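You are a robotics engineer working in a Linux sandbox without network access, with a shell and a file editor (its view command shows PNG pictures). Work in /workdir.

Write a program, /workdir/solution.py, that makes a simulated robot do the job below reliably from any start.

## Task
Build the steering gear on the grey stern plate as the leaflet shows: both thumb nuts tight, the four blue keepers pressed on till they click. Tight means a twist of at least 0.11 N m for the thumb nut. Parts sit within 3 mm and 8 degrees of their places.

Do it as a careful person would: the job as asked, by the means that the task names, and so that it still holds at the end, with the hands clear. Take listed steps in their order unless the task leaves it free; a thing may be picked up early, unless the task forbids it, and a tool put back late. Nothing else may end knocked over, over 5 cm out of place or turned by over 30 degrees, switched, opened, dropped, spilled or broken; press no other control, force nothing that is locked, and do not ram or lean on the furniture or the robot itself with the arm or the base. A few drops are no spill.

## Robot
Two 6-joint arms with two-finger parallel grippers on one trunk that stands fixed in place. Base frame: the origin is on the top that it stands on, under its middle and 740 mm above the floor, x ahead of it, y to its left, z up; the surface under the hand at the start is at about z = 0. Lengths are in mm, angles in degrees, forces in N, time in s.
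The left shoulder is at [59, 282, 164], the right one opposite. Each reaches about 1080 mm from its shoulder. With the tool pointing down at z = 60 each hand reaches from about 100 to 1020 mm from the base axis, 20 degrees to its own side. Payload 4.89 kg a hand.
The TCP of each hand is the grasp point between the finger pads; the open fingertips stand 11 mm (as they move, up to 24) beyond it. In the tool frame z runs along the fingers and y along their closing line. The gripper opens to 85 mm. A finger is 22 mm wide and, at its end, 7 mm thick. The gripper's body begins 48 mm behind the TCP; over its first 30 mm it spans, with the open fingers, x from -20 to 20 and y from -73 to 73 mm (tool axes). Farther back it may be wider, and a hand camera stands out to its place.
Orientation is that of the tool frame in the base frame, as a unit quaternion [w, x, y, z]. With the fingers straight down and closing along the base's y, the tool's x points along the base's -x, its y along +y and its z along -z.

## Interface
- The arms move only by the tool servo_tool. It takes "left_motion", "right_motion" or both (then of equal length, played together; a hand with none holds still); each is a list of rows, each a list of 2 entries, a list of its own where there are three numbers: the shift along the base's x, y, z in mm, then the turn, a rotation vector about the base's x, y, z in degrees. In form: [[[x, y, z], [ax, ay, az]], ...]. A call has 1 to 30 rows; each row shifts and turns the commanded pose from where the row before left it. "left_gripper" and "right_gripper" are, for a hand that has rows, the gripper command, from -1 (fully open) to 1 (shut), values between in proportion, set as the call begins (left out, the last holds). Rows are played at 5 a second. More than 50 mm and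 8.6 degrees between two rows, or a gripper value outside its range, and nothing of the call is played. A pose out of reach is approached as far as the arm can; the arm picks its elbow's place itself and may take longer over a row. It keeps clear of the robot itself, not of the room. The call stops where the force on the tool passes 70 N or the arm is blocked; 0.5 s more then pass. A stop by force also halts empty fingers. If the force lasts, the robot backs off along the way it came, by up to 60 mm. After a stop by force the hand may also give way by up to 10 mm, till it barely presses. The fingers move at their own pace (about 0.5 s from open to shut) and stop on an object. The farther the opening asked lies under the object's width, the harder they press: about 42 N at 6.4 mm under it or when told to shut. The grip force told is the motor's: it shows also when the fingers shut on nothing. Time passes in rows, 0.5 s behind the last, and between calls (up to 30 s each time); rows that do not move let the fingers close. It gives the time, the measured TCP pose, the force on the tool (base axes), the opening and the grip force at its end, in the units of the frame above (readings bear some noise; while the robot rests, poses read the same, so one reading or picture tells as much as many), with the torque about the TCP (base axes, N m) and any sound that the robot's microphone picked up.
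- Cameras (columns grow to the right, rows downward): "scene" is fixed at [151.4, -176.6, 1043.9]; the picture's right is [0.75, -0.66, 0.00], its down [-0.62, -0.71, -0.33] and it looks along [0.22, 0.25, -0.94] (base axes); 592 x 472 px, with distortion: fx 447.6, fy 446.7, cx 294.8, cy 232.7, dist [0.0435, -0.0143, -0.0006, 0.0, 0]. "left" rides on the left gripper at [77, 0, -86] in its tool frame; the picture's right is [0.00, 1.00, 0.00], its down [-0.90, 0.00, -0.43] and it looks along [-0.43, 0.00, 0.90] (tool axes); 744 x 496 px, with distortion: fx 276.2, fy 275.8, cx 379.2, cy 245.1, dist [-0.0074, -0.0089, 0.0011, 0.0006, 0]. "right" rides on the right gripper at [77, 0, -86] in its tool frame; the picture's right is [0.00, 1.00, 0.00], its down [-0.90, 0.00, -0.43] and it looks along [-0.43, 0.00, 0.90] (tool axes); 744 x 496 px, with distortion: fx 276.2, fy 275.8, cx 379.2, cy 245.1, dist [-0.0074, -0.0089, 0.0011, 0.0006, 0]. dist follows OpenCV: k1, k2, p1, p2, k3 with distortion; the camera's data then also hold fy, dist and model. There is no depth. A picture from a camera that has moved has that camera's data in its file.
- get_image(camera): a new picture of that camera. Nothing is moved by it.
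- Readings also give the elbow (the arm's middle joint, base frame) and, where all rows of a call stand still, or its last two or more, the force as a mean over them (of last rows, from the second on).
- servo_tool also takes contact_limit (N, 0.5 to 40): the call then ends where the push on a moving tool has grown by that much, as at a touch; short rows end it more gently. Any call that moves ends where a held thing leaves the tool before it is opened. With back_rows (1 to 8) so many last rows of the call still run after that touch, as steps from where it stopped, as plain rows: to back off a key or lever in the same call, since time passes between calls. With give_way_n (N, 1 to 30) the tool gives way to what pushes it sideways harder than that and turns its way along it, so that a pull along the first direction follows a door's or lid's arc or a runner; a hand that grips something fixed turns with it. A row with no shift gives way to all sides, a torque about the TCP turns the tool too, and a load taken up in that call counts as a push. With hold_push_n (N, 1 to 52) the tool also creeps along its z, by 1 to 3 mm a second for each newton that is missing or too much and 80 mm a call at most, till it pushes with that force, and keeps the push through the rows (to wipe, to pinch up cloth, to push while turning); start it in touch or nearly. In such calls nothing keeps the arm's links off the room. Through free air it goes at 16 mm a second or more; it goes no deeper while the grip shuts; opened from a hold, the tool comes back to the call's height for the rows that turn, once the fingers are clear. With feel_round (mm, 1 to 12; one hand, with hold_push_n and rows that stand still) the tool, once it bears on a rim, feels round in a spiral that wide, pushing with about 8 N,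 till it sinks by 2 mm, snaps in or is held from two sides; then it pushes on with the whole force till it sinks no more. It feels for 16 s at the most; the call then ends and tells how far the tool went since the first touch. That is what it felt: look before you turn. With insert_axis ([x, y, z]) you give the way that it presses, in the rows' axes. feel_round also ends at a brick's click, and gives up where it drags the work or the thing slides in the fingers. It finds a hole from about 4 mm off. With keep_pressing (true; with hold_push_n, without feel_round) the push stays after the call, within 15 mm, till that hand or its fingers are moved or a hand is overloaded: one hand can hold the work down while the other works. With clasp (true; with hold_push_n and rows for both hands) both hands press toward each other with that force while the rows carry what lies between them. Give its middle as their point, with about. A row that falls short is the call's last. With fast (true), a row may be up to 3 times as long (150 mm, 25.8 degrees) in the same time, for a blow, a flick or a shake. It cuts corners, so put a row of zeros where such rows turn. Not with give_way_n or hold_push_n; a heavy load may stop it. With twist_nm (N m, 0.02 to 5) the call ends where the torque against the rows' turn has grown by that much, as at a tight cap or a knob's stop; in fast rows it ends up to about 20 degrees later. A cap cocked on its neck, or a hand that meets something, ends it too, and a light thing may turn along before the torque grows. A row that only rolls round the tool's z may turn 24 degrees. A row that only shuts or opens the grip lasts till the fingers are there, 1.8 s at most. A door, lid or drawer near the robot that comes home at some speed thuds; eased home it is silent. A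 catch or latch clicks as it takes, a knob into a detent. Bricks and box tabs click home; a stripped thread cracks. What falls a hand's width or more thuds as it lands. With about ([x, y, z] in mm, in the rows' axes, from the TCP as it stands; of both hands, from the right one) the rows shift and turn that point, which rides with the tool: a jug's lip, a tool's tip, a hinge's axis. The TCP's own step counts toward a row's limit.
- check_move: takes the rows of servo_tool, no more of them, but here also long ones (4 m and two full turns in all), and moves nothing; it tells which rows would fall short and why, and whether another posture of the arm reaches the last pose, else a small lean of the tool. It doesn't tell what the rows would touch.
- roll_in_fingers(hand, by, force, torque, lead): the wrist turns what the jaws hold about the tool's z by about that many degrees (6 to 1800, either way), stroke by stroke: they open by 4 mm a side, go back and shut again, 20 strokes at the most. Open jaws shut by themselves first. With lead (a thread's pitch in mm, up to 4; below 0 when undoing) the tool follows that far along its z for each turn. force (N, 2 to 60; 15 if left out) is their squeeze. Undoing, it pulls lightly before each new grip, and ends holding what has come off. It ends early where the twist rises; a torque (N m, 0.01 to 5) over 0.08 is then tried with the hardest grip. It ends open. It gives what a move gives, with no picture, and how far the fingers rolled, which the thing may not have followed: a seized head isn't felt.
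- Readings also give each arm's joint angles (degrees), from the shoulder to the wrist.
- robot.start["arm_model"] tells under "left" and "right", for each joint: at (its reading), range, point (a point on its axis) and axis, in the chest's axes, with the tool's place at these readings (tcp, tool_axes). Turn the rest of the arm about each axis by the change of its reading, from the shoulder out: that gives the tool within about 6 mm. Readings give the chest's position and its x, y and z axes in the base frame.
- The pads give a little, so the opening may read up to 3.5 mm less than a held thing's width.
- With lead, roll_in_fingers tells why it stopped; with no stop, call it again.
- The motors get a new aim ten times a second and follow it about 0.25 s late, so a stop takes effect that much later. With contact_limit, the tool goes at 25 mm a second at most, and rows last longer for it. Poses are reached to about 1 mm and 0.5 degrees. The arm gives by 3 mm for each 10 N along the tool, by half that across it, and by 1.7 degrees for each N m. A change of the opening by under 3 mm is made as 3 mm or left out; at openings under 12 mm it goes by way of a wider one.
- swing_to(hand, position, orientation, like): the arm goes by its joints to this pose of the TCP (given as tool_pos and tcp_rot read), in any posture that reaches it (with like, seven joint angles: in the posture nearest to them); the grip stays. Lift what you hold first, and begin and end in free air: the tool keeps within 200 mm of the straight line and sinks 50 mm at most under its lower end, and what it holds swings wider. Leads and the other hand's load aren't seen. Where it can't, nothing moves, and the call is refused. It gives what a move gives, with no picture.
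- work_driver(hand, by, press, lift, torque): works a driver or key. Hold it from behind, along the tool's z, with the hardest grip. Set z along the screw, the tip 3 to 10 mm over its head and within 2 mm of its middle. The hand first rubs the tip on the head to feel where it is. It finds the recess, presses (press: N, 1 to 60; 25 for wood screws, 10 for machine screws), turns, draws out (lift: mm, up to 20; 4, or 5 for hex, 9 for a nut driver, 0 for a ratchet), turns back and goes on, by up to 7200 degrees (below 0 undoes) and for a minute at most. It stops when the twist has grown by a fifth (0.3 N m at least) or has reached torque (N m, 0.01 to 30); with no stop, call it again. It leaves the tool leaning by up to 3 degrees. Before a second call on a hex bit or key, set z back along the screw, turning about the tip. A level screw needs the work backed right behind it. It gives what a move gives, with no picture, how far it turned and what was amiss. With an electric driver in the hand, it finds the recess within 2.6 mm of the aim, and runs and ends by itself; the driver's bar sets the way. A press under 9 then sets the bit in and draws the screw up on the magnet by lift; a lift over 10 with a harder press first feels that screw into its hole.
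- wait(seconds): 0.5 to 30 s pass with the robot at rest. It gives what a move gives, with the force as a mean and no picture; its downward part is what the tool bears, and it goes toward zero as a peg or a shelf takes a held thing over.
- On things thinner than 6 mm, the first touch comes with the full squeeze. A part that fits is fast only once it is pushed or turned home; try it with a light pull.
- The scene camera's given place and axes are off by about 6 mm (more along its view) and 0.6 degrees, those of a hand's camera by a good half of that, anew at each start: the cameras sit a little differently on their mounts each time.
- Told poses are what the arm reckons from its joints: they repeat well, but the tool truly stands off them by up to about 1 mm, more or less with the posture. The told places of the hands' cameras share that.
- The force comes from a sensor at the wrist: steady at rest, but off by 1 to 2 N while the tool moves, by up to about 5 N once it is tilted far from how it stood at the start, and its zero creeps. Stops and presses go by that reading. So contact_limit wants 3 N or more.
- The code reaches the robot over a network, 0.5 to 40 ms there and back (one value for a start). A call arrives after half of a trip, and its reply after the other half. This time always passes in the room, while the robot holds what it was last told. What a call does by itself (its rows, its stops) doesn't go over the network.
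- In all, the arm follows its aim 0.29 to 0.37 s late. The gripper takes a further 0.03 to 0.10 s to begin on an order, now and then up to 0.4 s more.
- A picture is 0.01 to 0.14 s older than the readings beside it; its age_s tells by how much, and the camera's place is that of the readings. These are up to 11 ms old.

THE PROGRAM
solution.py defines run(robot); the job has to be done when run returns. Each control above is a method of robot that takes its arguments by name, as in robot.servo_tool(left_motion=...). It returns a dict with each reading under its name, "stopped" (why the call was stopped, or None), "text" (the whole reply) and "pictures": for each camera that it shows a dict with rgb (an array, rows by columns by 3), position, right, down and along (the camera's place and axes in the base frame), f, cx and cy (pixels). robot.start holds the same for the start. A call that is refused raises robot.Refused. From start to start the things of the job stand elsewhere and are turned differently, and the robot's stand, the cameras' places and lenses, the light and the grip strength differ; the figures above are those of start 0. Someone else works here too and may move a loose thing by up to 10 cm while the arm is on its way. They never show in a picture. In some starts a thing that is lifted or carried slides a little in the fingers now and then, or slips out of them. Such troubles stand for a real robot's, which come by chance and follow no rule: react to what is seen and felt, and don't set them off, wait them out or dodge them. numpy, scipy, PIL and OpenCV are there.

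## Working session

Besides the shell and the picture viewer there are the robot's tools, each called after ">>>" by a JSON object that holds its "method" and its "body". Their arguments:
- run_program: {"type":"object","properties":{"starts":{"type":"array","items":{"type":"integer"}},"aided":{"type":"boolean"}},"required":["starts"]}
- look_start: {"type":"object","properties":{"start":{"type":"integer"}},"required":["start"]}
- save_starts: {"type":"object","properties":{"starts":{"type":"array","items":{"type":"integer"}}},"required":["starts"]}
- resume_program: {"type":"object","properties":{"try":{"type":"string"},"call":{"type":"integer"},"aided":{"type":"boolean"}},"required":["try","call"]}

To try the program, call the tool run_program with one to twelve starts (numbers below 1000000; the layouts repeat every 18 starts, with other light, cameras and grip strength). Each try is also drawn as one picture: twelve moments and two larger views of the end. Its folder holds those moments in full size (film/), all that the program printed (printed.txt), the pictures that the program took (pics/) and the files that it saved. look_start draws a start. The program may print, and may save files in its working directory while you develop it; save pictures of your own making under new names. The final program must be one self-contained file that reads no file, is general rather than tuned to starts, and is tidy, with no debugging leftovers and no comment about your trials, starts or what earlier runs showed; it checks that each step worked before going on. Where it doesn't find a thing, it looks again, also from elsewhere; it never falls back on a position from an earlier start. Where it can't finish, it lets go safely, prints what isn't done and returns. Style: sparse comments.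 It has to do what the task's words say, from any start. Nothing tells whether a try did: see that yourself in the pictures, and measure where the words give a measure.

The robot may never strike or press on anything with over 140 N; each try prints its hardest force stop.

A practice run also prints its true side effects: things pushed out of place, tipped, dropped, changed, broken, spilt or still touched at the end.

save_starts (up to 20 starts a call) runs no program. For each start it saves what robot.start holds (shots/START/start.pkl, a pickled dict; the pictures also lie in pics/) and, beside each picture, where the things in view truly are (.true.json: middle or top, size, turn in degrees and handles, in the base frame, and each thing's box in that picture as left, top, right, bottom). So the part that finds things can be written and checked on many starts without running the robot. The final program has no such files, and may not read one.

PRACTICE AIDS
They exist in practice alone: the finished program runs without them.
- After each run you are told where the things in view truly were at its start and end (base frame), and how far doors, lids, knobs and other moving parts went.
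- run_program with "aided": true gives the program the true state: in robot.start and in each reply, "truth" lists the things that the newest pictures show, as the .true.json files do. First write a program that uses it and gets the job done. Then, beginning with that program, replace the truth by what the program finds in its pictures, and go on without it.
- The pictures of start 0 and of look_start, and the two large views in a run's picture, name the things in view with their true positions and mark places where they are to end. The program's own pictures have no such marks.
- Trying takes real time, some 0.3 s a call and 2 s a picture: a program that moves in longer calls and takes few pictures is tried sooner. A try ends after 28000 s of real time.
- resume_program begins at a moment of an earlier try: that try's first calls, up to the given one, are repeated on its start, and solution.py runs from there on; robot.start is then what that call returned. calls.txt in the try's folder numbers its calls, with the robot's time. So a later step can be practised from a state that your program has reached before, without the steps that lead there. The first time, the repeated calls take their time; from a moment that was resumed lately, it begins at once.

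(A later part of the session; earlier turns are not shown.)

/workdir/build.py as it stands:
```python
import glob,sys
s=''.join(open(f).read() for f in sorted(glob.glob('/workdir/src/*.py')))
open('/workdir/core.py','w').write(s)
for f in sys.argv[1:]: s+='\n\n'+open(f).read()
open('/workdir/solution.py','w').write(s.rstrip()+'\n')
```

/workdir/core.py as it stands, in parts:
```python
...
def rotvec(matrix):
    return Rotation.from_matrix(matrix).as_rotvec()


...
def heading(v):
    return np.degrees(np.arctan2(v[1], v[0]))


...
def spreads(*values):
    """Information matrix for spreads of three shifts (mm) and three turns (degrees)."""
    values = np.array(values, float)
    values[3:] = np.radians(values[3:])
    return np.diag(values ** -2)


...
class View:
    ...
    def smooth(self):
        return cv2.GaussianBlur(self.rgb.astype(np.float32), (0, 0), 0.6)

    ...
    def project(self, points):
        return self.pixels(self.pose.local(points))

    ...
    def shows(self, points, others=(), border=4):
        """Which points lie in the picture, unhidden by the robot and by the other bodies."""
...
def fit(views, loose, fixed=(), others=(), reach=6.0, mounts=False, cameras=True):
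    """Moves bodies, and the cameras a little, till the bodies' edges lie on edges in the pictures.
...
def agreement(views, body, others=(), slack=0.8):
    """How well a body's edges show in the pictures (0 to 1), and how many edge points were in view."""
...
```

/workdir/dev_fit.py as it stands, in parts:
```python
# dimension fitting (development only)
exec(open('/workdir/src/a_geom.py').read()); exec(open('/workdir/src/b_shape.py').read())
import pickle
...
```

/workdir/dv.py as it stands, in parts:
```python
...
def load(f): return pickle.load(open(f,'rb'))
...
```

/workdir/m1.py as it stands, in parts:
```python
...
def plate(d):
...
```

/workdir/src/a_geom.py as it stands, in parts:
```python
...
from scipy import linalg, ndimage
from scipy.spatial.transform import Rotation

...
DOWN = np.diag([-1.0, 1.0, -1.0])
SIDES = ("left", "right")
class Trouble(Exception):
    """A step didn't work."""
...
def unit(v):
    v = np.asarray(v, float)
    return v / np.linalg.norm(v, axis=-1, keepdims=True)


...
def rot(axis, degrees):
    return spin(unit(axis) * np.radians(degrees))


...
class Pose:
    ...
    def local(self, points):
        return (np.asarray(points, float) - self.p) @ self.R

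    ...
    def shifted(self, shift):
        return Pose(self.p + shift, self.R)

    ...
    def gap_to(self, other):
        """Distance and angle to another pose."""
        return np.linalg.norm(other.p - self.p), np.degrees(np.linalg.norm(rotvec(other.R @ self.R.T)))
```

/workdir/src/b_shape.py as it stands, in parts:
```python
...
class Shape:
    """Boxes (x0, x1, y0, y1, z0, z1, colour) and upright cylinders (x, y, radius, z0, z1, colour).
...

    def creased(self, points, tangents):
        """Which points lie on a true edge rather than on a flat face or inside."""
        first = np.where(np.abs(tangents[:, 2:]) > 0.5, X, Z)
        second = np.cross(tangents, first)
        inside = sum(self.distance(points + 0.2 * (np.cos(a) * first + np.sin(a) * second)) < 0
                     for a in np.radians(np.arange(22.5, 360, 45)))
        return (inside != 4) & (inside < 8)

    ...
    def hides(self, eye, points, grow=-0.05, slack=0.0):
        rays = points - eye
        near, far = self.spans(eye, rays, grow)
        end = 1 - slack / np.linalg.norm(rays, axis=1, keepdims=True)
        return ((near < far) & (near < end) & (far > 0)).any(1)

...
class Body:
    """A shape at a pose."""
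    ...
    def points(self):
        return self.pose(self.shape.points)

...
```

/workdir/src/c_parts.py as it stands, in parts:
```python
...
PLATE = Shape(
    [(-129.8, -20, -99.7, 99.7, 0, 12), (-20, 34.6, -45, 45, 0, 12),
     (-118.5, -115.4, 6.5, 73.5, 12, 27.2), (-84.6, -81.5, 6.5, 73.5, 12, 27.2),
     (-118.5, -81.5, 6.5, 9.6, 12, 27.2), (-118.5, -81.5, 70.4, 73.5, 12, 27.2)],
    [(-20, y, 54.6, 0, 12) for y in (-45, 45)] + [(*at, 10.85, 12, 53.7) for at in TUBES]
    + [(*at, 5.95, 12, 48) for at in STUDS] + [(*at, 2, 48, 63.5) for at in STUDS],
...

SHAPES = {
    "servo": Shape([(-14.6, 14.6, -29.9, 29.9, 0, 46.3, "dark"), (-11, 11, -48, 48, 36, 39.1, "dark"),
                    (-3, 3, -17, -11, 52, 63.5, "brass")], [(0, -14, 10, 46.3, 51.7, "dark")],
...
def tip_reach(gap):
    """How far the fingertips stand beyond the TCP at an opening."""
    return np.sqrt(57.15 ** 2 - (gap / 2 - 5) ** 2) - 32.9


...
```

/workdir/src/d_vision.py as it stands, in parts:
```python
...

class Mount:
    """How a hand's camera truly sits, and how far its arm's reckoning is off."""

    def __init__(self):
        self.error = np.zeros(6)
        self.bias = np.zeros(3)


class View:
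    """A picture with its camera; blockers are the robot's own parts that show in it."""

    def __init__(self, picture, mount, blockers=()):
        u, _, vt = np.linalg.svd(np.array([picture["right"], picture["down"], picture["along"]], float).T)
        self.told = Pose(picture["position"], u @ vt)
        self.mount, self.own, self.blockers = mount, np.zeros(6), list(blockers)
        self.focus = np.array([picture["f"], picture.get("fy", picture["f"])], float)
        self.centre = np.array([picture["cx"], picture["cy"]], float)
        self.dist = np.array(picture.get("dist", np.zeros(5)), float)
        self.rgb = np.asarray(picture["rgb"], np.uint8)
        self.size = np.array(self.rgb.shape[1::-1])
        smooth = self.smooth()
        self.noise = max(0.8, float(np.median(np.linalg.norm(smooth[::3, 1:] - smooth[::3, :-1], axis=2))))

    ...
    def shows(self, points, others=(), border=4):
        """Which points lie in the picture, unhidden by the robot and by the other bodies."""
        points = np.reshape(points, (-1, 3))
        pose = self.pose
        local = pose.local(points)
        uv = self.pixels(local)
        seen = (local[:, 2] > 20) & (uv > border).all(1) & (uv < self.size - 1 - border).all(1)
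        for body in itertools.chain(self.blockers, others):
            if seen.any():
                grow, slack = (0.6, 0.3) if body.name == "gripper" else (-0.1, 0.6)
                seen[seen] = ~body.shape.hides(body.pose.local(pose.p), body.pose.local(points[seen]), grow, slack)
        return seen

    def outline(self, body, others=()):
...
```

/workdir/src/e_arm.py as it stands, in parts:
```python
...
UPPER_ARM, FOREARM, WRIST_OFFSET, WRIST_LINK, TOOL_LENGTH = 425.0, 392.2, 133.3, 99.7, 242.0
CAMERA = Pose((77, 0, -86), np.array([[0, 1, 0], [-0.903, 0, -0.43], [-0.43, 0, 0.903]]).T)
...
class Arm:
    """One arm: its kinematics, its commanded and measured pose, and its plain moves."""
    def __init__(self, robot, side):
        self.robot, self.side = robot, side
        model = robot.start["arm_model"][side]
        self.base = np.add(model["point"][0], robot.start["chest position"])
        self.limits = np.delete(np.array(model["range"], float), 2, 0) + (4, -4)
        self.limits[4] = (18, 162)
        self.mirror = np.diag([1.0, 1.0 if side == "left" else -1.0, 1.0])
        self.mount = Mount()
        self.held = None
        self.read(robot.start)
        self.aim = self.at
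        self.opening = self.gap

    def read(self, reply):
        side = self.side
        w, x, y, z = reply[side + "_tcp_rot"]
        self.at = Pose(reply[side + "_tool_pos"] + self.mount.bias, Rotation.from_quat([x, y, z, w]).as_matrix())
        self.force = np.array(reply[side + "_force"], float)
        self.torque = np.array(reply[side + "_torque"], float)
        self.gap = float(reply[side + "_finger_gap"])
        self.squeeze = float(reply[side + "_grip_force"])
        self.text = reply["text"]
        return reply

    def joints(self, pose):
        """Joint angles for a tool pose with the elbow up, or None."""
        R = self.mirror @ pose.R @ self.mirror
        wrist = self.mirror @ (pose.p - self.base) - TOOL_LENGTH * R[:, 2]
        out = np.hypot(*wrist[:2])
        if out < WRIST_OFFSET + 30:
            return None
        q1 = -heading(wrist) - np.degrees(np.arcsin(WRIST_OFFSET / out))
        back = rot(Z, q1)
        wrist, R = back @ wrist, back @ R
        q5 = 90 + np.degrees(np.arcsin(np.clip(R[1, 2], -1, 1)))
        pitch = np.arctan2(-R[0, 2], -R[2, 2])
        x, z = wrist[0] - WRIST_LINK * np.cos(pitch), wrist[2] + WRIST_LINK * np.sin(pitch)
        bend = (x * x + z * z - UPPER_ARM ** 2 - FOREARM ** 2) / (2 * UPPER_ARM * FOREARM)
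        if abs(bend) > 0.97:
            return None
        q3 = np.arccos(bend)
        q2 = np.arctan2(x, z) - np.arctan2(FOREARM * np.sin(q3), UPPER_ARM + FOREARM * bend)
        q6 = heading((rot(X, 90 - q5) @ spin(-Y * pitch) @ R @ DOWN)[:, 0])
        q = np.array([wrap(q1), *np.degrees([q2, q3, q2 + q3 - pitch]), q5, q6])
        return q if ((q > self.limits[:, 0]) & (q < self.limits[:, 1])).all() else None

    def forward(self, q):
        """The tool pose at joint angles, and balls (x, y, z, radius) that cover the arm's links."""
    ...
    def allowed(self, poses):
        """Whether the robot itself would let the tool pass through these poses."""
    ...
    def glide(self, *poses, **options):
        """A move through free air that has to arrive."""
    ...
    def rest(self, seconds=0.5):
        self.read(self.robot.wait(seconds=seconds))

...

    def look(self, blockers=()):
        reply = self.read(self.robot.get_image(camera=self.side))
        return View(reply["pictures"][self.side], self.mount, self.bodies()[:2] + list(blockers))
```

```bash
cd /workdir && python3 - <<'EOF'
s=open('src/c_parts.py').read()
s=s.replace('''SHAPES = {
''','''STANDS = Shape(
    [(-125, 55, 135, 225, 0, 3.8), (-125, 55, -235, -138, 0, 3.8)],
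    [(35, 180, 7, 3.8, 37.7), (35, -165, 7, 3.8, 37.7), (-105, 155, 2.4, 3.8, 12.5), (-105, 205, 1.7, 3.8, 9.5),
     (-105, -160, 1.7, 3.8, 9.5), (-105, -215, 2.4, 3.8, 12.5)], step=3)
RACK = Shape([(66, 150, 26, 34, 0, 11.9), (66, 150, -34, -26, 0, 11.9), (103, 113, -26, 26, 0, 3.8)], step=2)

# The leaflet's frame lies on the middle of its foot edge, with x up its face and z out of it.
LEAFLET_SLOPE = 54.0
LEAFLET = Shape([(0, 327, -210, 210, -2, 0)], step=8)

SHAPES = {
''')
open('src/c_parts.py','w').write(s)

s=open('src/d_vision.py').read()
s=s.replace('''    """A picture with its camera; blockers are the robot's own parts that show in it."""

    def __init__(self, picture, mount, blockers=()):''','''    """A picture with its camera; blockers and balls are the robot's own parts that may show in it."""

    def __init__(self, picture, mount, blockers=(), balls=()):''')
s=s.replace('''        self.mount, self.own, self.blockers = mount, np.zeros(6), list(blockers)
''','''        self.mount, self.own = mount, np.zeros(6)
        self.blockers, self.balls = list(blockers), np.reshape(balls, (-1, 4))
''')
s=s.replace('''        for body in itertools.chain(self.blockers, others):
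            if seen.any():
                grow, slack = (0.6, 0.3) if body.name == "gripper" else (-0.1, 0.6)
                seen[seen] = ~body.shape.hides(body.pose.local(pose.p), body.pose.local(points[seen]), grow, slack)
        return seen
''','''        seen[seen] = in_sight(pose.p, points[seen], itertools.chain(self.blockers, others), self.balls)
        return seen
''')
s=s.replace('''class Mount:
''','''def in_sight(eye, points, bodies, balls):
    """Which points neither the bodies nor the balls hide from the eye."""
    lengths = np.linalg.norm(points - eye, axis=1, keepdims=True)
    rays = (points - eye) / lengths

    def through(centres, radii):
        along = np.clip(rays @ (centres - eye).T, 0, lengths)
        return ((centres - eye) ** 2).sum(1) - 2 * along * (rays @ (centres - eye).T) + along ** 2 < radii ** 2

    seen = ~through(balls[:, :3], balls[:, 3]).any(1)
    bodies = list(bodies)
    if bodies:
        near = through(np.array([b.middle for b in bodies]), np.array([b.shape.radius + 1 for b in bodies]))
        for body, test in zip(bodies, near.T):
            test = test & seen
            if test.any():
                grow, slack = (0.6, 0.3) if body.name == "gripper" else (-0.1, 0.6)
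                seen[test] = ~body.shape.hides(body.pose.local(eye), body.pose.local(points[test]), grow, slack)
    return seen


class Mount:
''')
open('src/d_vision.py','w').write(s)

s=open('src/e_arm.py').read()
s=s.replace('''        self.held = None
''','''        self.held, self.grasp = None, None
''')
s=s.replace('''        self.text = reply["text"]
        return reply
''','''        self.text = reply["text"]
        if self.held:
            self.held.pose = self.at @ self.grasp
        return reply
''')
i=s.index("    def look(self, blockers=()):")
s=s[:i].rstrip()+'''

    def balls(self, q, gap=None):
        """Balls that cover the arm's links, its hand and what that holds."""
        pose, links = self.forward(q)
        h = (self.opening if gap is None else gap) / 2
        tip = tip_reach(2 * h)
        hand = [(0, side * y, z, r) for side in (1, -1)
                for y, z, r in ((h + 4, tip - 7, 15), (h + 9, tip - 29, 17), (h + 15, tip - 55, 25), (42, -80, 32))]
        hand += [(0, 0, -66, 29), (80, 0, -105, 29), (50, 0, -113, 23), (-43, 0, -101, 30)]
        if self.held:
            hand += [(*self.grasp(ball[:3]), ball[3]) for ball in self.held.shape.balls]
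        hand = np.array(hand)
        return np.vstack([links, np.c_[pose(hand[:, :3]), hand[:, 3]]])
'''
open('src/e_arm.py','w').write(s)

s=open('src/b_shape.py').read()
s=s.replace('''    def creased(self''','''    @functools.cached_property
    def balls(self):
        """A few balls (x, y, z, radius) that cover the shape."""
        cells = np.floor((self.points - self.low) / 17).astype(int)
        groups = [self.points[(cells == cell).all(1)] for cell in np.unique(cells, axis=0)]
        return np.array([(*(g.min(0) + g.max(0)) / 2, np.linalg.norm(np.ptp(g, axis=0)) / 2 + 2) for g in groups])

    def creased(self''')
open('src/b_shape.py','w').write(s)
s=open('src/a_geom.py').read()
s=s.replace("from scipy.spatial.transform import Rotation","from scipy.spatial.distance import cdist\nfrom scipy.spatial.transform import Rotation")
open('src/a_geom.py','w').write(s)
EOF
cat > src/f_cell.py <<'EOF'


# ---------------------------------------------------------------- moving about

OPEN = 85.2
LINK_BALLS = 36


def block(x0, x1, y0, y1, top, frame=Pose()):
    return Body(Shape([(x0, x1, y0, y1, 0, top)], step=max(10.0, (x1 - x0) / 30)), frame, "zone")


def viewpoint(target, azimuth, slant, distance, squint=14.0):
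    """The tool pose whose camera sees a target from a compass direction, slant off the vertical."""
    R = rot(Z, azimuth - 180) @ rot(Y, squint - slant) @ DOWN
    sight = R @ rot(Y, -squint) @ Z
    return Pose(np.asarray(target) - distance * sight - R @ CAMERA.p, R)


class Cell:
    """Both arms, what stands round them, and moves that keep clear of it."""

    def __init__(self, robot):
        self.arms = [Arm(robot, side) for side in SIDES]
        self.fixtures, self.parts = [], []
        mast = Body(Shape([], [(0, 0, 60, 0, 1100)], step=20), Pose((20, 0, 0)), "zone")
        scene = Body(Shape([], [(0, 0, 80, -70, 70)], step=20), Pose(robot.start["pictures"]["scene"]["position"]), "zone")
        self.zones = [mast, scene]
        self.floor = 285.0
        self.random = np.random.default_rng(0)

    def other(self, arm):
        return self.arms[arm is self.arms[0]]

    def things(self, *but):
        """All that is known to stand on the table."""
        held = [arm.held for arm in self.arms]
        return [body for body in self.fixtures + self.parts if body not in but and body not in held]

    def now(self, arm):
        q = arm.joints(arm.aim, strict=False)
        if q is None:
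            raise Trouble(f"the {arm.side} arm stands at the end of its reach")
        return q

    def room(self, arm, joints, gap=None, hand=True, alone=False):
        """The arm's least clearance at each set of joint angles; without hand, the fingers may be near things."""
        balls = np.array([arm.balls(q, gap) for q in joints])
        own = np.linalg.norm(balls[:, :13, None, :3] - balls[:, None, LINK_BALLS - 5:, :3], axis=3)
        own = (own - balls[:, :13, None, 3] - balls[:, None, LINK_BALLS - 5:, 3]).min((1, 2))
        balls = balls[:, 3:]
        centres, radii = balls[..., :3].reshape(-1, 3), balls[..., 3]
        room = balls[..., 2].copy()
        room[:, LINK_BALLS - 3:] -= self.floor
        for body in self.things():
            room = np.minimum(room, body.distance(centres, 110).reshape(room.shape))
        if not hand:
            room[:, LINK_BALLS - 3:] = np.inf
        for body in self.zones:
            room = np.minimum(room, body.distance(centres, 110).reshape(room.shape))
        other = self.other(arm)
        theirs = other.balls(self.now(other))[:3 if alone else None]
        room = np.minimum(room, (cdist(centres, theirs[:, :3]) - theirs[:, 3]).min(1).reshape(room.shape))
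        return np.minimum((room - radii).min(1), own)

    def clear(self, arm, pose, margin=8.0, **options):
        q = arm.joints(pose)
        return q is not None and self.room(arm, [q], **options)[0] > margin

    def routes(self, arm, goal):
        """Ways to a pose, shortest first: straight up, across by the joints, straight down."""
        def column(pose, level):
            count = int(np.ceil(max(level - pose.p[2], 0) / 25))
            return [pose.shifted(Z * rise) for rise in np.linspace(0, max(level - pose.p[2], 0), count + 1)]

        def usable(poses):
            joints = [arm.joints(pose, strict=False) for pose in poses]
            if any(q is None for q in joints):
                return False
            room = self.room(arm, joints, hand=False)
            return room.min() > min(6.0, room[0] - 1)

        def across(*stops):
            joints = np.vstack([np.linspace(a, b, 2 + int(np.abs((b - a) / (3, 3, 3, 5, 6, 8)).max()))[1:]
                                for a, b in zip(stops, stops[1:])])
            if min(self.room(arm, joints[::4]).min(), self.room(arm, stops).min()) > 9 < self.room(arm, joints).min():
                return [arm.forward(q)[0] for q in joints]

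        ends = []
        for level in (0, 70, 105, 140, 180, 230, 320, 400):
            up, down = column(arm.aim, level), column(goal, level)
            if (len(up) + len(down) > 2 or not level) and usable(up) and usable(down):
                ends.append((up[1:], arm.joints(up[-1], strict=False), arm.joints(down[-1], strict=False), down[-2::-1]))
                middle = across(*ends[-1][1:3])
                if middle:
                    yield up[1:] + middle + down[-2::-1]
        ends = [end for end in ends if self.room(arm, end[1:3]).min() > 9]
        for attempt in range(150 if ends else 0):
            up, a, b, down = ends[self.random.integers(len(ends))]
            vias = [a + (b - a) * share + self.random.normal((0, -12, -12, -10, 0, 0), (25, 20, 20, 25, 15, 20))
                    for share in np.sort(self.random.random(1 + attempt % 2))]
            middle = across(a, *np.clip(vias, *arm.limits.T), b)
            if middle:
                yield up + middle + down

    def travel(self, arm, goal, shoo=True):
        """Takes the tool to a pose; the other arm makes way if it has to."""
        if max(arm.aim.gap_to(goal)) < 0.01:
            return
        for route in itertools.islice(self.routes(arm, goal), 6):
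            if arm.allowed(route):
                return arm.glide(*thinned(arm.aim, route))
        if not shoo:
            raise Trouble(f"the {arm.side} arm finds no way")
        self.make_way(arm, [goal])
        self.travel(arm, goal, shoo=False)

    def make_way(self, arm, poses, wanted=60.0):
        """Parks the other arm well away from where this one is and from these poses of it."""
        other = self.other(arm)
        joints = [q for q in (arm.joints(pose, strict=False) for pose in poses) if q is not None]
        joints += [q + (self.now(arm) - q) * share for q in joints[:1] for share in (0.25, 0.5, 0.75, 1)]
        swept = np.vstack([arm.balls(q)[3:] for q in joints])

        def apart(q):
            balls = other.balls(q)[3:]
            return (cdist(balls[:, :3], swept[:, :3]) - balls[:, 3:] - swept[:, 3]).min()

        here = self.now(other)
        places = [np.array([q1, q2, q3, q2 + q3 + lift, 90, here[5] * 0.5]) for q1 in range(-160, 101, 20)
                  for q2, q3, lift in ((-10, 100, 0), (-35, 115, 30), (-10, 70, 60), (-40, 80, 70))]
        places = [q for q, room in zip(places, self.room(other, places, alone=True)) if room > 30]
        merit = [min(apart(q), wanted) - 0.05 * np.abs(q - here)[:4].sum() for q in places]
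        for i in np.argsort(merit)[::-1][:8]:
            if merit[i] <= min(apart(here), wanted):
                return
            try:
                return self.travel(other, other.forward(places[i])[0], shoo=False)
            except Trouble:
                continue

    def look(self, arm):
        """A picture from the arm's camera, taken at rest."""
        other = self.other(arm)
        reply = arm.read(arm.robot.get_image(camera=arm.side))
        other.read(reply)
        balls = np.vstack([arm.forward(self.now(arm))[1][:LINK_BALLS - 12], other.forward(self.now(other))[1]])
        return View(reply["pictures"][arm.side], arm.mount, arm.bodies()[:2] + other.bodies(), balls)

    def look_from(self, choices, shoo=True):
        """A picture from the first of these (arm, pose) that can be reached, or None."""
        tries = 0
        for arm, pose in choices:
            if tries < 4 and self.clear(arm, pose, 10, alone=shoo):
                tries += 1
                try:
                    self.travel(arm, pose, shoo)
                except Trouble:
                    continue
                return self.look(arm)
        return None


def thinned(start, route):
    """The route with only as many poses as the rows need."""
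    kept, skipped = [start], []
    for pose, after in zip(route, route[1:]):
        skipped.append(pose.p)
        distance, turn = kept[-1].gap_to(after)
        line = unit(after.p - kept[-1].p + 1e-9)
        if distance > 47 or turn > 8.2 or np.linalg.norm(np.cross(skipped - kept[-1].p, line), axis=1).max() > 1:
            kept.append(pose)
            skipped = []
    return kept[1:] + route[-1:]
EOF
python3 - <<'EOF'
s=open('/workdir/src/e_arm.py').read()
s=s.replace('''    def joints(self, pose):
        """Joint angles for a tool pose with the elbow up, or None."""''','''    def joints(self, pose, strict=True):
        """Joint angles for a tool pose with the elbow up, or None; if strict, well inside their limits."""''')
s=s.replace('''        if abs(bend) > 0.97:''','''        if abs(bend) > (0.95 if strict else 0.99):''')
s=s.replace('''        if out < WRIST_OFFSET + 30:''','''        if out < WRIST_OFFSET + (40 if strict else 20):''')
s=s.replace('''        return q if ((q > self.limits[:, 0]) & (q < self.limits[:, 1])).all() else None''','''        slack = -2.0 if strict else 3.5
        return q if ((q > self.limits[:, 0] - slack) & (q < self.limits[:, 1] + slack)).all() else None''')
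open('/workdir/src/e_arm.py','w').write(s)
EOF
python3 build.py && python3 - <<'EOF'
import sys; sys.path.insert(0,'/workdir')
from dv import *
class R: pass
r=R(); r.start=load('/workdir/shots/1/start.pkl')
c=Cell(r); a=c.arms[0]
print(c.now(a), r.start['left_joint angles'], a.forward(c.now(a))[1].shape)
t=time.time(); print(c.room(a,[c.now(a)]*40)[:1],time.time()-t)
g=viewpoint((300,60,0),90,14,410); print(g.p,a.joints(g))
t=time.time(); rt=next(c.routes(a,g)); print(time.time()-t,len(rt),len(thinned(a.aim,rt)))
print({k:len(s.balls) for k,s in SHAPES.items()})
EOF
```

```text
[  3.31   2.24  98.74 100.98  90.     3.31] [3.2, 2.2, 0.0, 98.8, 101.0, 90.0, 3.3] (36, 4)
[-31.04] 0.021778583526611328
[300.    82.19 311.82] [ 35.84 -13.47 106.92  93.45  90.   -54.16]
0.029143571853637695 14 14
{'servo': 28, 'nut': 8, 'bush': 4, 'red tiller': 10, 'green tiller': 13, 'horn': 4, 'tie bar': 7, 'drag link': 6, 'keeper': 1}
```

```bash
cd /workdir && cat > src/g_find.py <<'EOF'


# ---------------------------------------------------------------- finding the fixtures

def greenness(rgb):
    rgb = np.asarray(rgb, np.float32)
    return (rgb[..., 1] - (rgb[..., 0] + rgb[..., 2]) / 2) / (rgb.sum(-1) + 30)


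def sample(image, uv):
    uv = np.clip(np.round(uv).astype(int), 0, np.array(image.shape[1::-1]) - 1)
    return image[uv[..., 1], uv[..., 0]]


def mean_map(views, images, points):
    """The mean over the views of what their images hold at points; 0 where none shows them."""
    total, count = np.zeros(len(points)), np.zeros(len(points))
    for view, image in zip(views, images):
        seen = view.shows(points)
        total += seen * sample(image, view.project(points))
        count += seen
    return total / np.maximum(count, 1)


def guess_plate(views):
    """The plate's pose, from the grey patches that it and its stands make on the green mat."""
    cell, half = 4.0, 68
    grid = np.stack(np.meshgrid(np.arange(-150, 850, cell), np.arange(-650, 650, cell), [8.0], indexing="ij"), -1)[:, :, 0]
    grey = [np.clip((0.08 - greenness(view.smooth())) * 25, -1, 1) for view in views]
    plan = mean_map(views, grey, grid.reshape(-1, 3)).reshape(grid.shape[:2]).astype(np.float32)
    patch = np.stack(np.meshgrid(*[np.arange(-half, half + 1) * cell] * 2, [2.0], indexing="ij"), -1).reshape(-1, 3)
    found = []
    for yaw in range(0, 360, 6):
        local = patch @ rot(Z, yaw)
        apart = np.minimum(*[Body(shape, Pose()).distance(local, 30) for shape in (PLATE, STANDS)])
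        pattern = np.select([apart < 0, apart < 28], [1 / np.sum(apart < 0), -1 / np.sum((apart >= 0) & (apart < 28))])
        match = cv2.matchTemplate(plan, pattern.reshape(2 * half + 1, -1).astype(np.float32), cv2.TM_CCORR)
        i, j = np.unravel_index(match.argmax(), match.shape)
        found.append((match[i, j], Pose(grid[i + half, j + half] * (1, 1, 0), rot(Z, yaw))))
    return max(found, key=lambda pair: pair[0])[1]


def guess_leaflet(views, plate):
    """The leaflet's pose: the sloping white face beyond the plate."""
    face = np.array([(x, y, 0) for x in (6, 40, 100) for y in np.linspace(-203, 203, 15)])
    beside = np.array([(x, y, 0) for x in (6, 40, 100) for y in (-220, 220)] * 3
                      + [(-7, y, 9) for y in np.linspace(-203, 203, 15)])
    white = []
    for view in views:
        level = np.median(sample(view.smooth(), view.project(plate([(-50, y, 12) for y in range(-80, 0, 4)]))))
        white.append(np.clip(2 * view.smooth().min(2) / max(level, 60) - 1, 0, 1))

    def best(xs, ys, yaws):
        poses = [Pose((x, y, 0), rot(Z, yaw) @ rot(Y, -LEAFLET_SLOPE)) for x in xs for y in ys for yaw in yaws]
        shade = mean_map(views, white, np.vstack([pose(np.vstack([face, beside])) for pose in poses])).reshape(len(poses), -1)
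        return poses[np.argmax(shade[:, :len(face)].mean(1) - shade[:, len(face):].mean(1))]

    ahead = heading(plate.R[:, 0])
    pose = best(plate.p[0] + np.arange(120, 400, 10), plate.p[1] + np.arange(-300, 300, 15), ahead + np.arange(-12, 13, 4))
    return best(pose.p[0] + np.arange(-12, 13, 3), pose.p[1] + np.arange(-16, 17, 4), heading(pose.R[:, 0]) + np.arange(-4, 5))
EOF
cat > src/h_survey.py <<'EOF'


# ---------------------------------------------------------------- the survey

LEVEL = spreads(20, 20, 20, 0.15, 0.15, 5)


def outward(arm):
    return 1 if arm.side == "left" else -1


class Survey(Cell):
    """Finds the plate, the leaflet and the parts, and keeps the cameras true to the plate."""

    def find_fixtures(self):
        for arm in self.arms:
            arm.glide(arm.aim.shifted(Z * max(2.0, 330 - arm.aim.p[2])), gap=OPEN)
        overviews = []
        for attempt in range(3):
            for arm, (x, y, azimuth) in itertools.product(self.arms, ((420, 60, 180), (330, 30, 90))):
                target = (x - 70 * attempt, (y + 90 * attempt) * outward(arm), 0)
                view = self.look_from((arm, viewpoint(target, (azimuth + turn) * outward(arm), 20, 440))
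                                      for turn in (0, -25, 25, -50))
                overviews += [view] if view else []
            self.plate = Body(PLATE, guess_plate(overviews), "plate")
            for arm in self.arms:
                arm.mount.error[:] = 0
            fit(overviews, [(self.plate, spreads(20, 20, 1, 0.1, 0.1, 5))], reach=14, mounts=True)
            if agreement(overviews, self.plate, slack=1.5)[0] > 0.4:
                break
        else:
            raise Trouble("the stern plate isn't in sight")
        frame = self.plate.pose
        self.leaflet = Body(LEAFLET, guess_leaflet(overviews, frame), "leaflet")
        fit(overviews, [(self.leaflet, spreads(8, 8, 0.5, 0.2, 0.2, 2))], [self.plate], reach=6)
        self.fixtures = [self.plate, Body(STANDS, frame, "stands"), Body(RACK, frame, "rack"), self.leaflet]
        self.zones += [Body(Shape([(0, 335, -213, 213, -200, -1)], step=20), self.leaflet.pose, "zone"),
                       block(-400, 450, 315, 900, 50, frame), block(100, 450, 430, 900, 290, frame)]
        self.floor = 85.0
        self.overviews = overviews
        self.views = [view for arm in self.arms for view in self.calibrate(arm)]
        for body in self.fixtures[1:3]:
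            body.pose = self.plate.pose

    def calibrate(self, arm):
        """Finds from pictures of the plate how the arm's camera sits and how far its reckoning is off."""
        views = []
        for x, azimuth, slant, distance in ((-50, 40, 18, 250), (-50, 90, 45, 235), (-30, 130, 16, 215),
                                            (-60, 180, 42, 230), (-50, 225, 16, 240)):
            view = self.look_from((arm, viewpoint(self.plate.pose((x, 0, 25)), (azimuth + turn) * outward(arm), slant, distance + back))
                                  for back in (0, 30, 70) for turn in (0, 20, -20))
            views += [view] if view else []
        seen = Body(PLATE, self.plate.pose, "plate")
        for reach in (16, 4):
            fit(views, [(seen, LEVEL)], reach=reach, mounts=True)
        if len(views) < 3 or agreement(views, seen)[0] < 0.5:
            raise Trouble(f"the {arm.side} camera doesn't show the plate clearly")
        if arm is self.arms[0]:
            self.plate.pose = seen.pose.shifted(-Z * seen.pose((-50, 0, 0))[2])
        shift = self.plate.pose((-50, 0, 50)) - seen.pose((-50, 0, 50))
        arm.mount.bias += shift
        arm.aim, arm.at = arm.aim.shifted(shift), arm.at.shifted(shift)
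        return views

    def sweep(self, turn=0.0):
        """Pictures of the whole work place from above."""
        views = []
        for arm in self.arms:
            rows = (20, 200) if arm.side == "left" else (-160, -350)
            for x, y in [(x, rows[0]) for x in (-210, -30, 150)] + [(x, rows[1]) for x in (150, -30, -210)]:
                target = self.plate.pose((x, y, 0))
                azimuth = (60 if x > 0 else 100) * outward(arm) + turn
                view = self.look_from((hand, viewpoint(target, azimuth + swing, slant, distance))
                                      for hand in (arm, self.other(arm)) for slant, distance in ((14, 290), (28, 340))
                                      for swing in (0, 30, -30, 60, -60, 90, -90, 130, -130, 180))
                views += [view] if view else []
        return views
EOF
cat > dev_rec.py <<'EOF'
import pickle,time
def pack(v):
    return dict(jpg=v.rgb,told=(v.told.p,v.told.R),focus=v.focus,centre=v.centre,dist=v.dist,own=v.own,side=v.side,error=v.mount.error.copy(),bias=v.mount.bias.copy(),balls=v.balls,hands=v.hands)
_look=Cell.look
def look(self,arm):
    v=_look(self,arm); v.side=arm.side; v.hands=[(a.at.p,a.at.R,a.gap) for a in (arm,self.other(arm))]; return v
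Cell.look=look
EOF
cat > dev1.py <<'EOF'
def run(robot):
    np.set_printoptions(precision=1,suppress=True)
    s=Survey(robot)
    t=time.process_time()
    try:
        s.find_fixtures()
    except Trouble as e:
        print(e); return
    print('plate',s.plate.pose.p,np.degrees(rotvec(s.plate.pose.R)),'leaflet',s.leaflet.pose.p,round(heading(s.leaflet.pose.R[:,0]),1),[ (a.mount.error[:3],a.mount.bias) for a in s.arms])
    sw=s.sweep()
    print(len(s.overviews),len(s.views),len(sw),round(time.process_time()-t),s.arms[0].text[:20])
    pickle.dump(dict(over=[pack(v) for v in s.overviews],cal=[pack(v) for v in s.views],sweep=[pack(v) for v in sw],plate=(s.plate.pose.p,s.plate.pose.R),leaflet=(s.leaflet.pose.p,s.leaflet.pose.R)),open('survey.pkl','wb'))
EOF
python3 build.py dev_rec.py dev1.py
```

```text
(no output)
```

>>> {"method": "run_program", "body": {"starts": [0]}}

```text
start 0: the program crashed; ended at 5 s after 5 calls; force stops 0; side effects: none; picture: runs/008_start0/film.png
truly, at the start (base frame, mm): steering servo middle [166.0, -225.0, 32.0], turned -92.0 degrees; rudder bush middle [454.0, -3.0, 14.0], turned 112.0 degrees; rudder bush middle [394.0, -25.0, 14.0], turned 23.0 degrees; red tiller middle [352.0, 324.0, 7.0], turned 81.0 degrees; green tiller middle [476.0, -219.0, 7.0], turned 0.0 degrees; servo horn middle [534.0, -123.0, 10.0], turned 177.0 degrees; tie bar middle [505.0, 70.0, 14.0], turned -90.0 degrees; drag link middle [454.0, 76.0, 14.0], turned -91.0 degrees; thumb nut middle [145.0, 294.0, 11.0], turned -40.0 degrees; thumb nut middle [486.0, -61.0, 11.0], turned 154.0 degrees; link keeper middle [210.0, 134.0, 7.0], turned -88.0 degrees; link keeper middle [465.0, 224.0, 7.0], turned -77.0 degrees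; link keeper middle [374.0, -244.0, 7.0], turned 174.0 degrees; link keeper middle [436.0, 175.0, 7.0], turned -3.0 degrees; leaflet middle [667.0, 31.0, 133.0], turned -89.0 degrees; fore deck middle [535.0, 441.0, 9.0], turned -90.0 degrees
truly, at the end (base frame, mm): steering servo middle [166.0, -225.0, 32.0], turned -92.0 degrees; rudder bush middle [454.0, -3.0, 14.0], turned 112.0 degrees; rudder bush middle [394.0, -25.0, 14.0], turned 23.0 degrees; red tiller middle [352.0, 324.0, 7.0], turned 81.0 degrees; green tiller middle [476.0, -219.0, 7.0], turned 0.0 degrees; servo horn middle [534.0, -123.0, 10.0], turned 177.0 degrees; tie bar middle [505.0, 70.0, 14.0], turned -90.0 degrees; drag link middle [454.0, 76.0, 14.0], turned -91.0 degrees; thumb nut middle [145.0, 294.0, 11.0], turned -40.0 degrees; thumb nut middle [486.0, -61.0, 11.0], turned 154.0 degrees; link keeper middle [210.0, 134.0, 7.0], turned -88.0 degrees; link keeper middle [465.0, 224.0, 7.0], turned -77.0 degrees; link keeper middle [374.0, -244.0, 7.0], turned 174.0 degrees; link keeper middle [436.0, 175.0, 7.0], turned -3.0 degrees; leaflet middle [667.0, 31.0, 133.0], turned -89.0 degrees
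Traceback (most recent call last):
  File "solution.py", line 1018, in run
    s.find_fixtures()
    ~~~~~~~~~~~~~~~^^
  File "solution.py", line 946, in find_fixtures
    view = self.look_from((arm, viewpoint(target, (azimuth + turn) * outward(arm), 20, 440))
  File "solution.py", line 850, in look_from
    return self.look(arm)
           ~~~~~~~~~^^^^^
  File "solution.py", line 1009, in look
    v=_look(self,arm); v.side=arm.side; v.hands=[(a.at.p,a.at.R,a.gap) for a in (arm,self.other(arm))]; return v
  File "solution.py", line 835, in look
    reply = arm.read(arm.robot.get_image(camera=arm.side))
  File "solution.py", line 563, in read
    w, x, y, z = reply[side + "_tcp_rot"]
                 ~~~~~^^^^^^^^^^^^^^^^^^^
KeyError: 'left_tcp_rot'
```

```bash
cd /workdir && python3 - <<'EOF'
s=open('src/f_cell.py').read()
s=s.replace('''        reply = arm.read(arm.robot.get_image(camera=arm.side))
        other.read(reply)
''','''        other.read(arm.rest())
        picture = arm.robot.get_image(camera=arm.side)["pictures"][arm.side]
''')
s=s.replace('View(reply["pictures"][arm.side], arm.mount','View(picture, arm.mount')
open('src/f_cell.py','w').write(s)
s=open('src/e_arm.py').read()
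s=s.replace('''        self.read(self.robot.wait(seconds=seconds))''','''        return self.read(self.robot.wait(seconds=seconds))''')
open('src/e_arm.py','w').write(s)
EOF
python3 build.py dev_rec.py dev1.py
```

```text
(no output)
```

>>> {"method": "run_program", "body": {"starts": [0]}}

```text
start 0: the program ran to its end; ended at 130 s after 131 calls; force stops 0; side effects: none; picture: runs/009_start0/film.png
truly, at the start (base frame, mm): steering servo middle [166.0, -225.0, 32.0], turned -92.0 degrees; rudder bush middle [454.0, -3.0, 14.0], turned 112.0 degrees; rudder bush middle [394.0, -25.0, 14.0], turned 23.0 degrees; red tiller middle [352.0, 324.0, 7.0], turned 81.0 degrees; green tiller middle [476.0, -219.0, 7.0], turned 0.0 degrees; servo horn middle [534.0, -123.0, 10.0], turned 177.0 degrees; tie bar middle [505.0, 70.0, 14.0], turned -90.0 degrees; drag link middle [454.0, 76.0, 14.0], turned -91.0 degrees; thumb nut middle [145.0, 294.0, 11.0], turned -40.0 degrees; thumb nut middle [486.0, -61.0, 11.0], turned 154.0 degrees; link keeper middle [210.0, 134.0, 7.0], turned -88.0 degrees; link keeper middle [465.0, 224.0, 7.0], turned -77.0 degrees; link keeper middle [374.0, -244.0, 7.0], turned 174.0 degrees; link keeper middle [436.0, 175.0, 7.0], turned -3.0 degrees; leaflet middle [667.0, 31.0, 133.0], turned -89.0 degrees; fore deck middle [535.0, 441.0, 9.0], turned -90.0 degrees
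truly, at the end (base frame, mm): steering servo middle [166.0, -225.0, 32.0], turned -92.0 degrees; rudder bush middle [454.0, -3.0, 14.0], turned 112.0 degrees; rudder bush middle [394.0, -25.0, 14.0], turned 23.0 degrees; red tiller middle [352.0, 324.0, 7.0], turned 81.0 degrees; green tiller middle [476.0, -219.0, 7.0], turned 0.0 degrees; servo horn middle [534.0, -123.0, 10.0], turned 177.0 degrees; tie bar middle [505.0, 70.0, 14.0], turned -90.0 degrees; drag link middle [454.0, 76.0, 14.0], turned -91.0 degrees; thumb nut middle [145.0, 294.0, 11.0], turned -40.0 degrees; thumb nut middle [486.0, -61.0, 11.0], turned 154.0 degrees; link keeper middle [210.0, 134.0, 7.0], turned -88.0 degrees; link keeper middle [465.0, 224.0, 7.0], turned -77.0 degrees; link keeper middle [374.0, -244.0, 7.0], turned 174.0 degrees; link keeper middle [436.0, 175.0, 7.0], turned -3.0 degrees; wheelhouse roof middle [280.0, 390.0, 12.0], turned -90.0 degrees; wheelhouse middle [280.0, 480.0, 22.0], turned -90.0 degrees
plate [368.6  70.3   0.2] [-0.1 -0.2 -0.1] leaflet [571.3  33.    0.2] 1.0 [(array([ 1.3, -0.2, -2.8]), array([ 0. ,  0. , -0.2])), (array([1.9, 3.3, 8.5]), array([-2.4,  1.2,  0.1]))]
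4 9 12 19 time_s: 130.1
left_t
```

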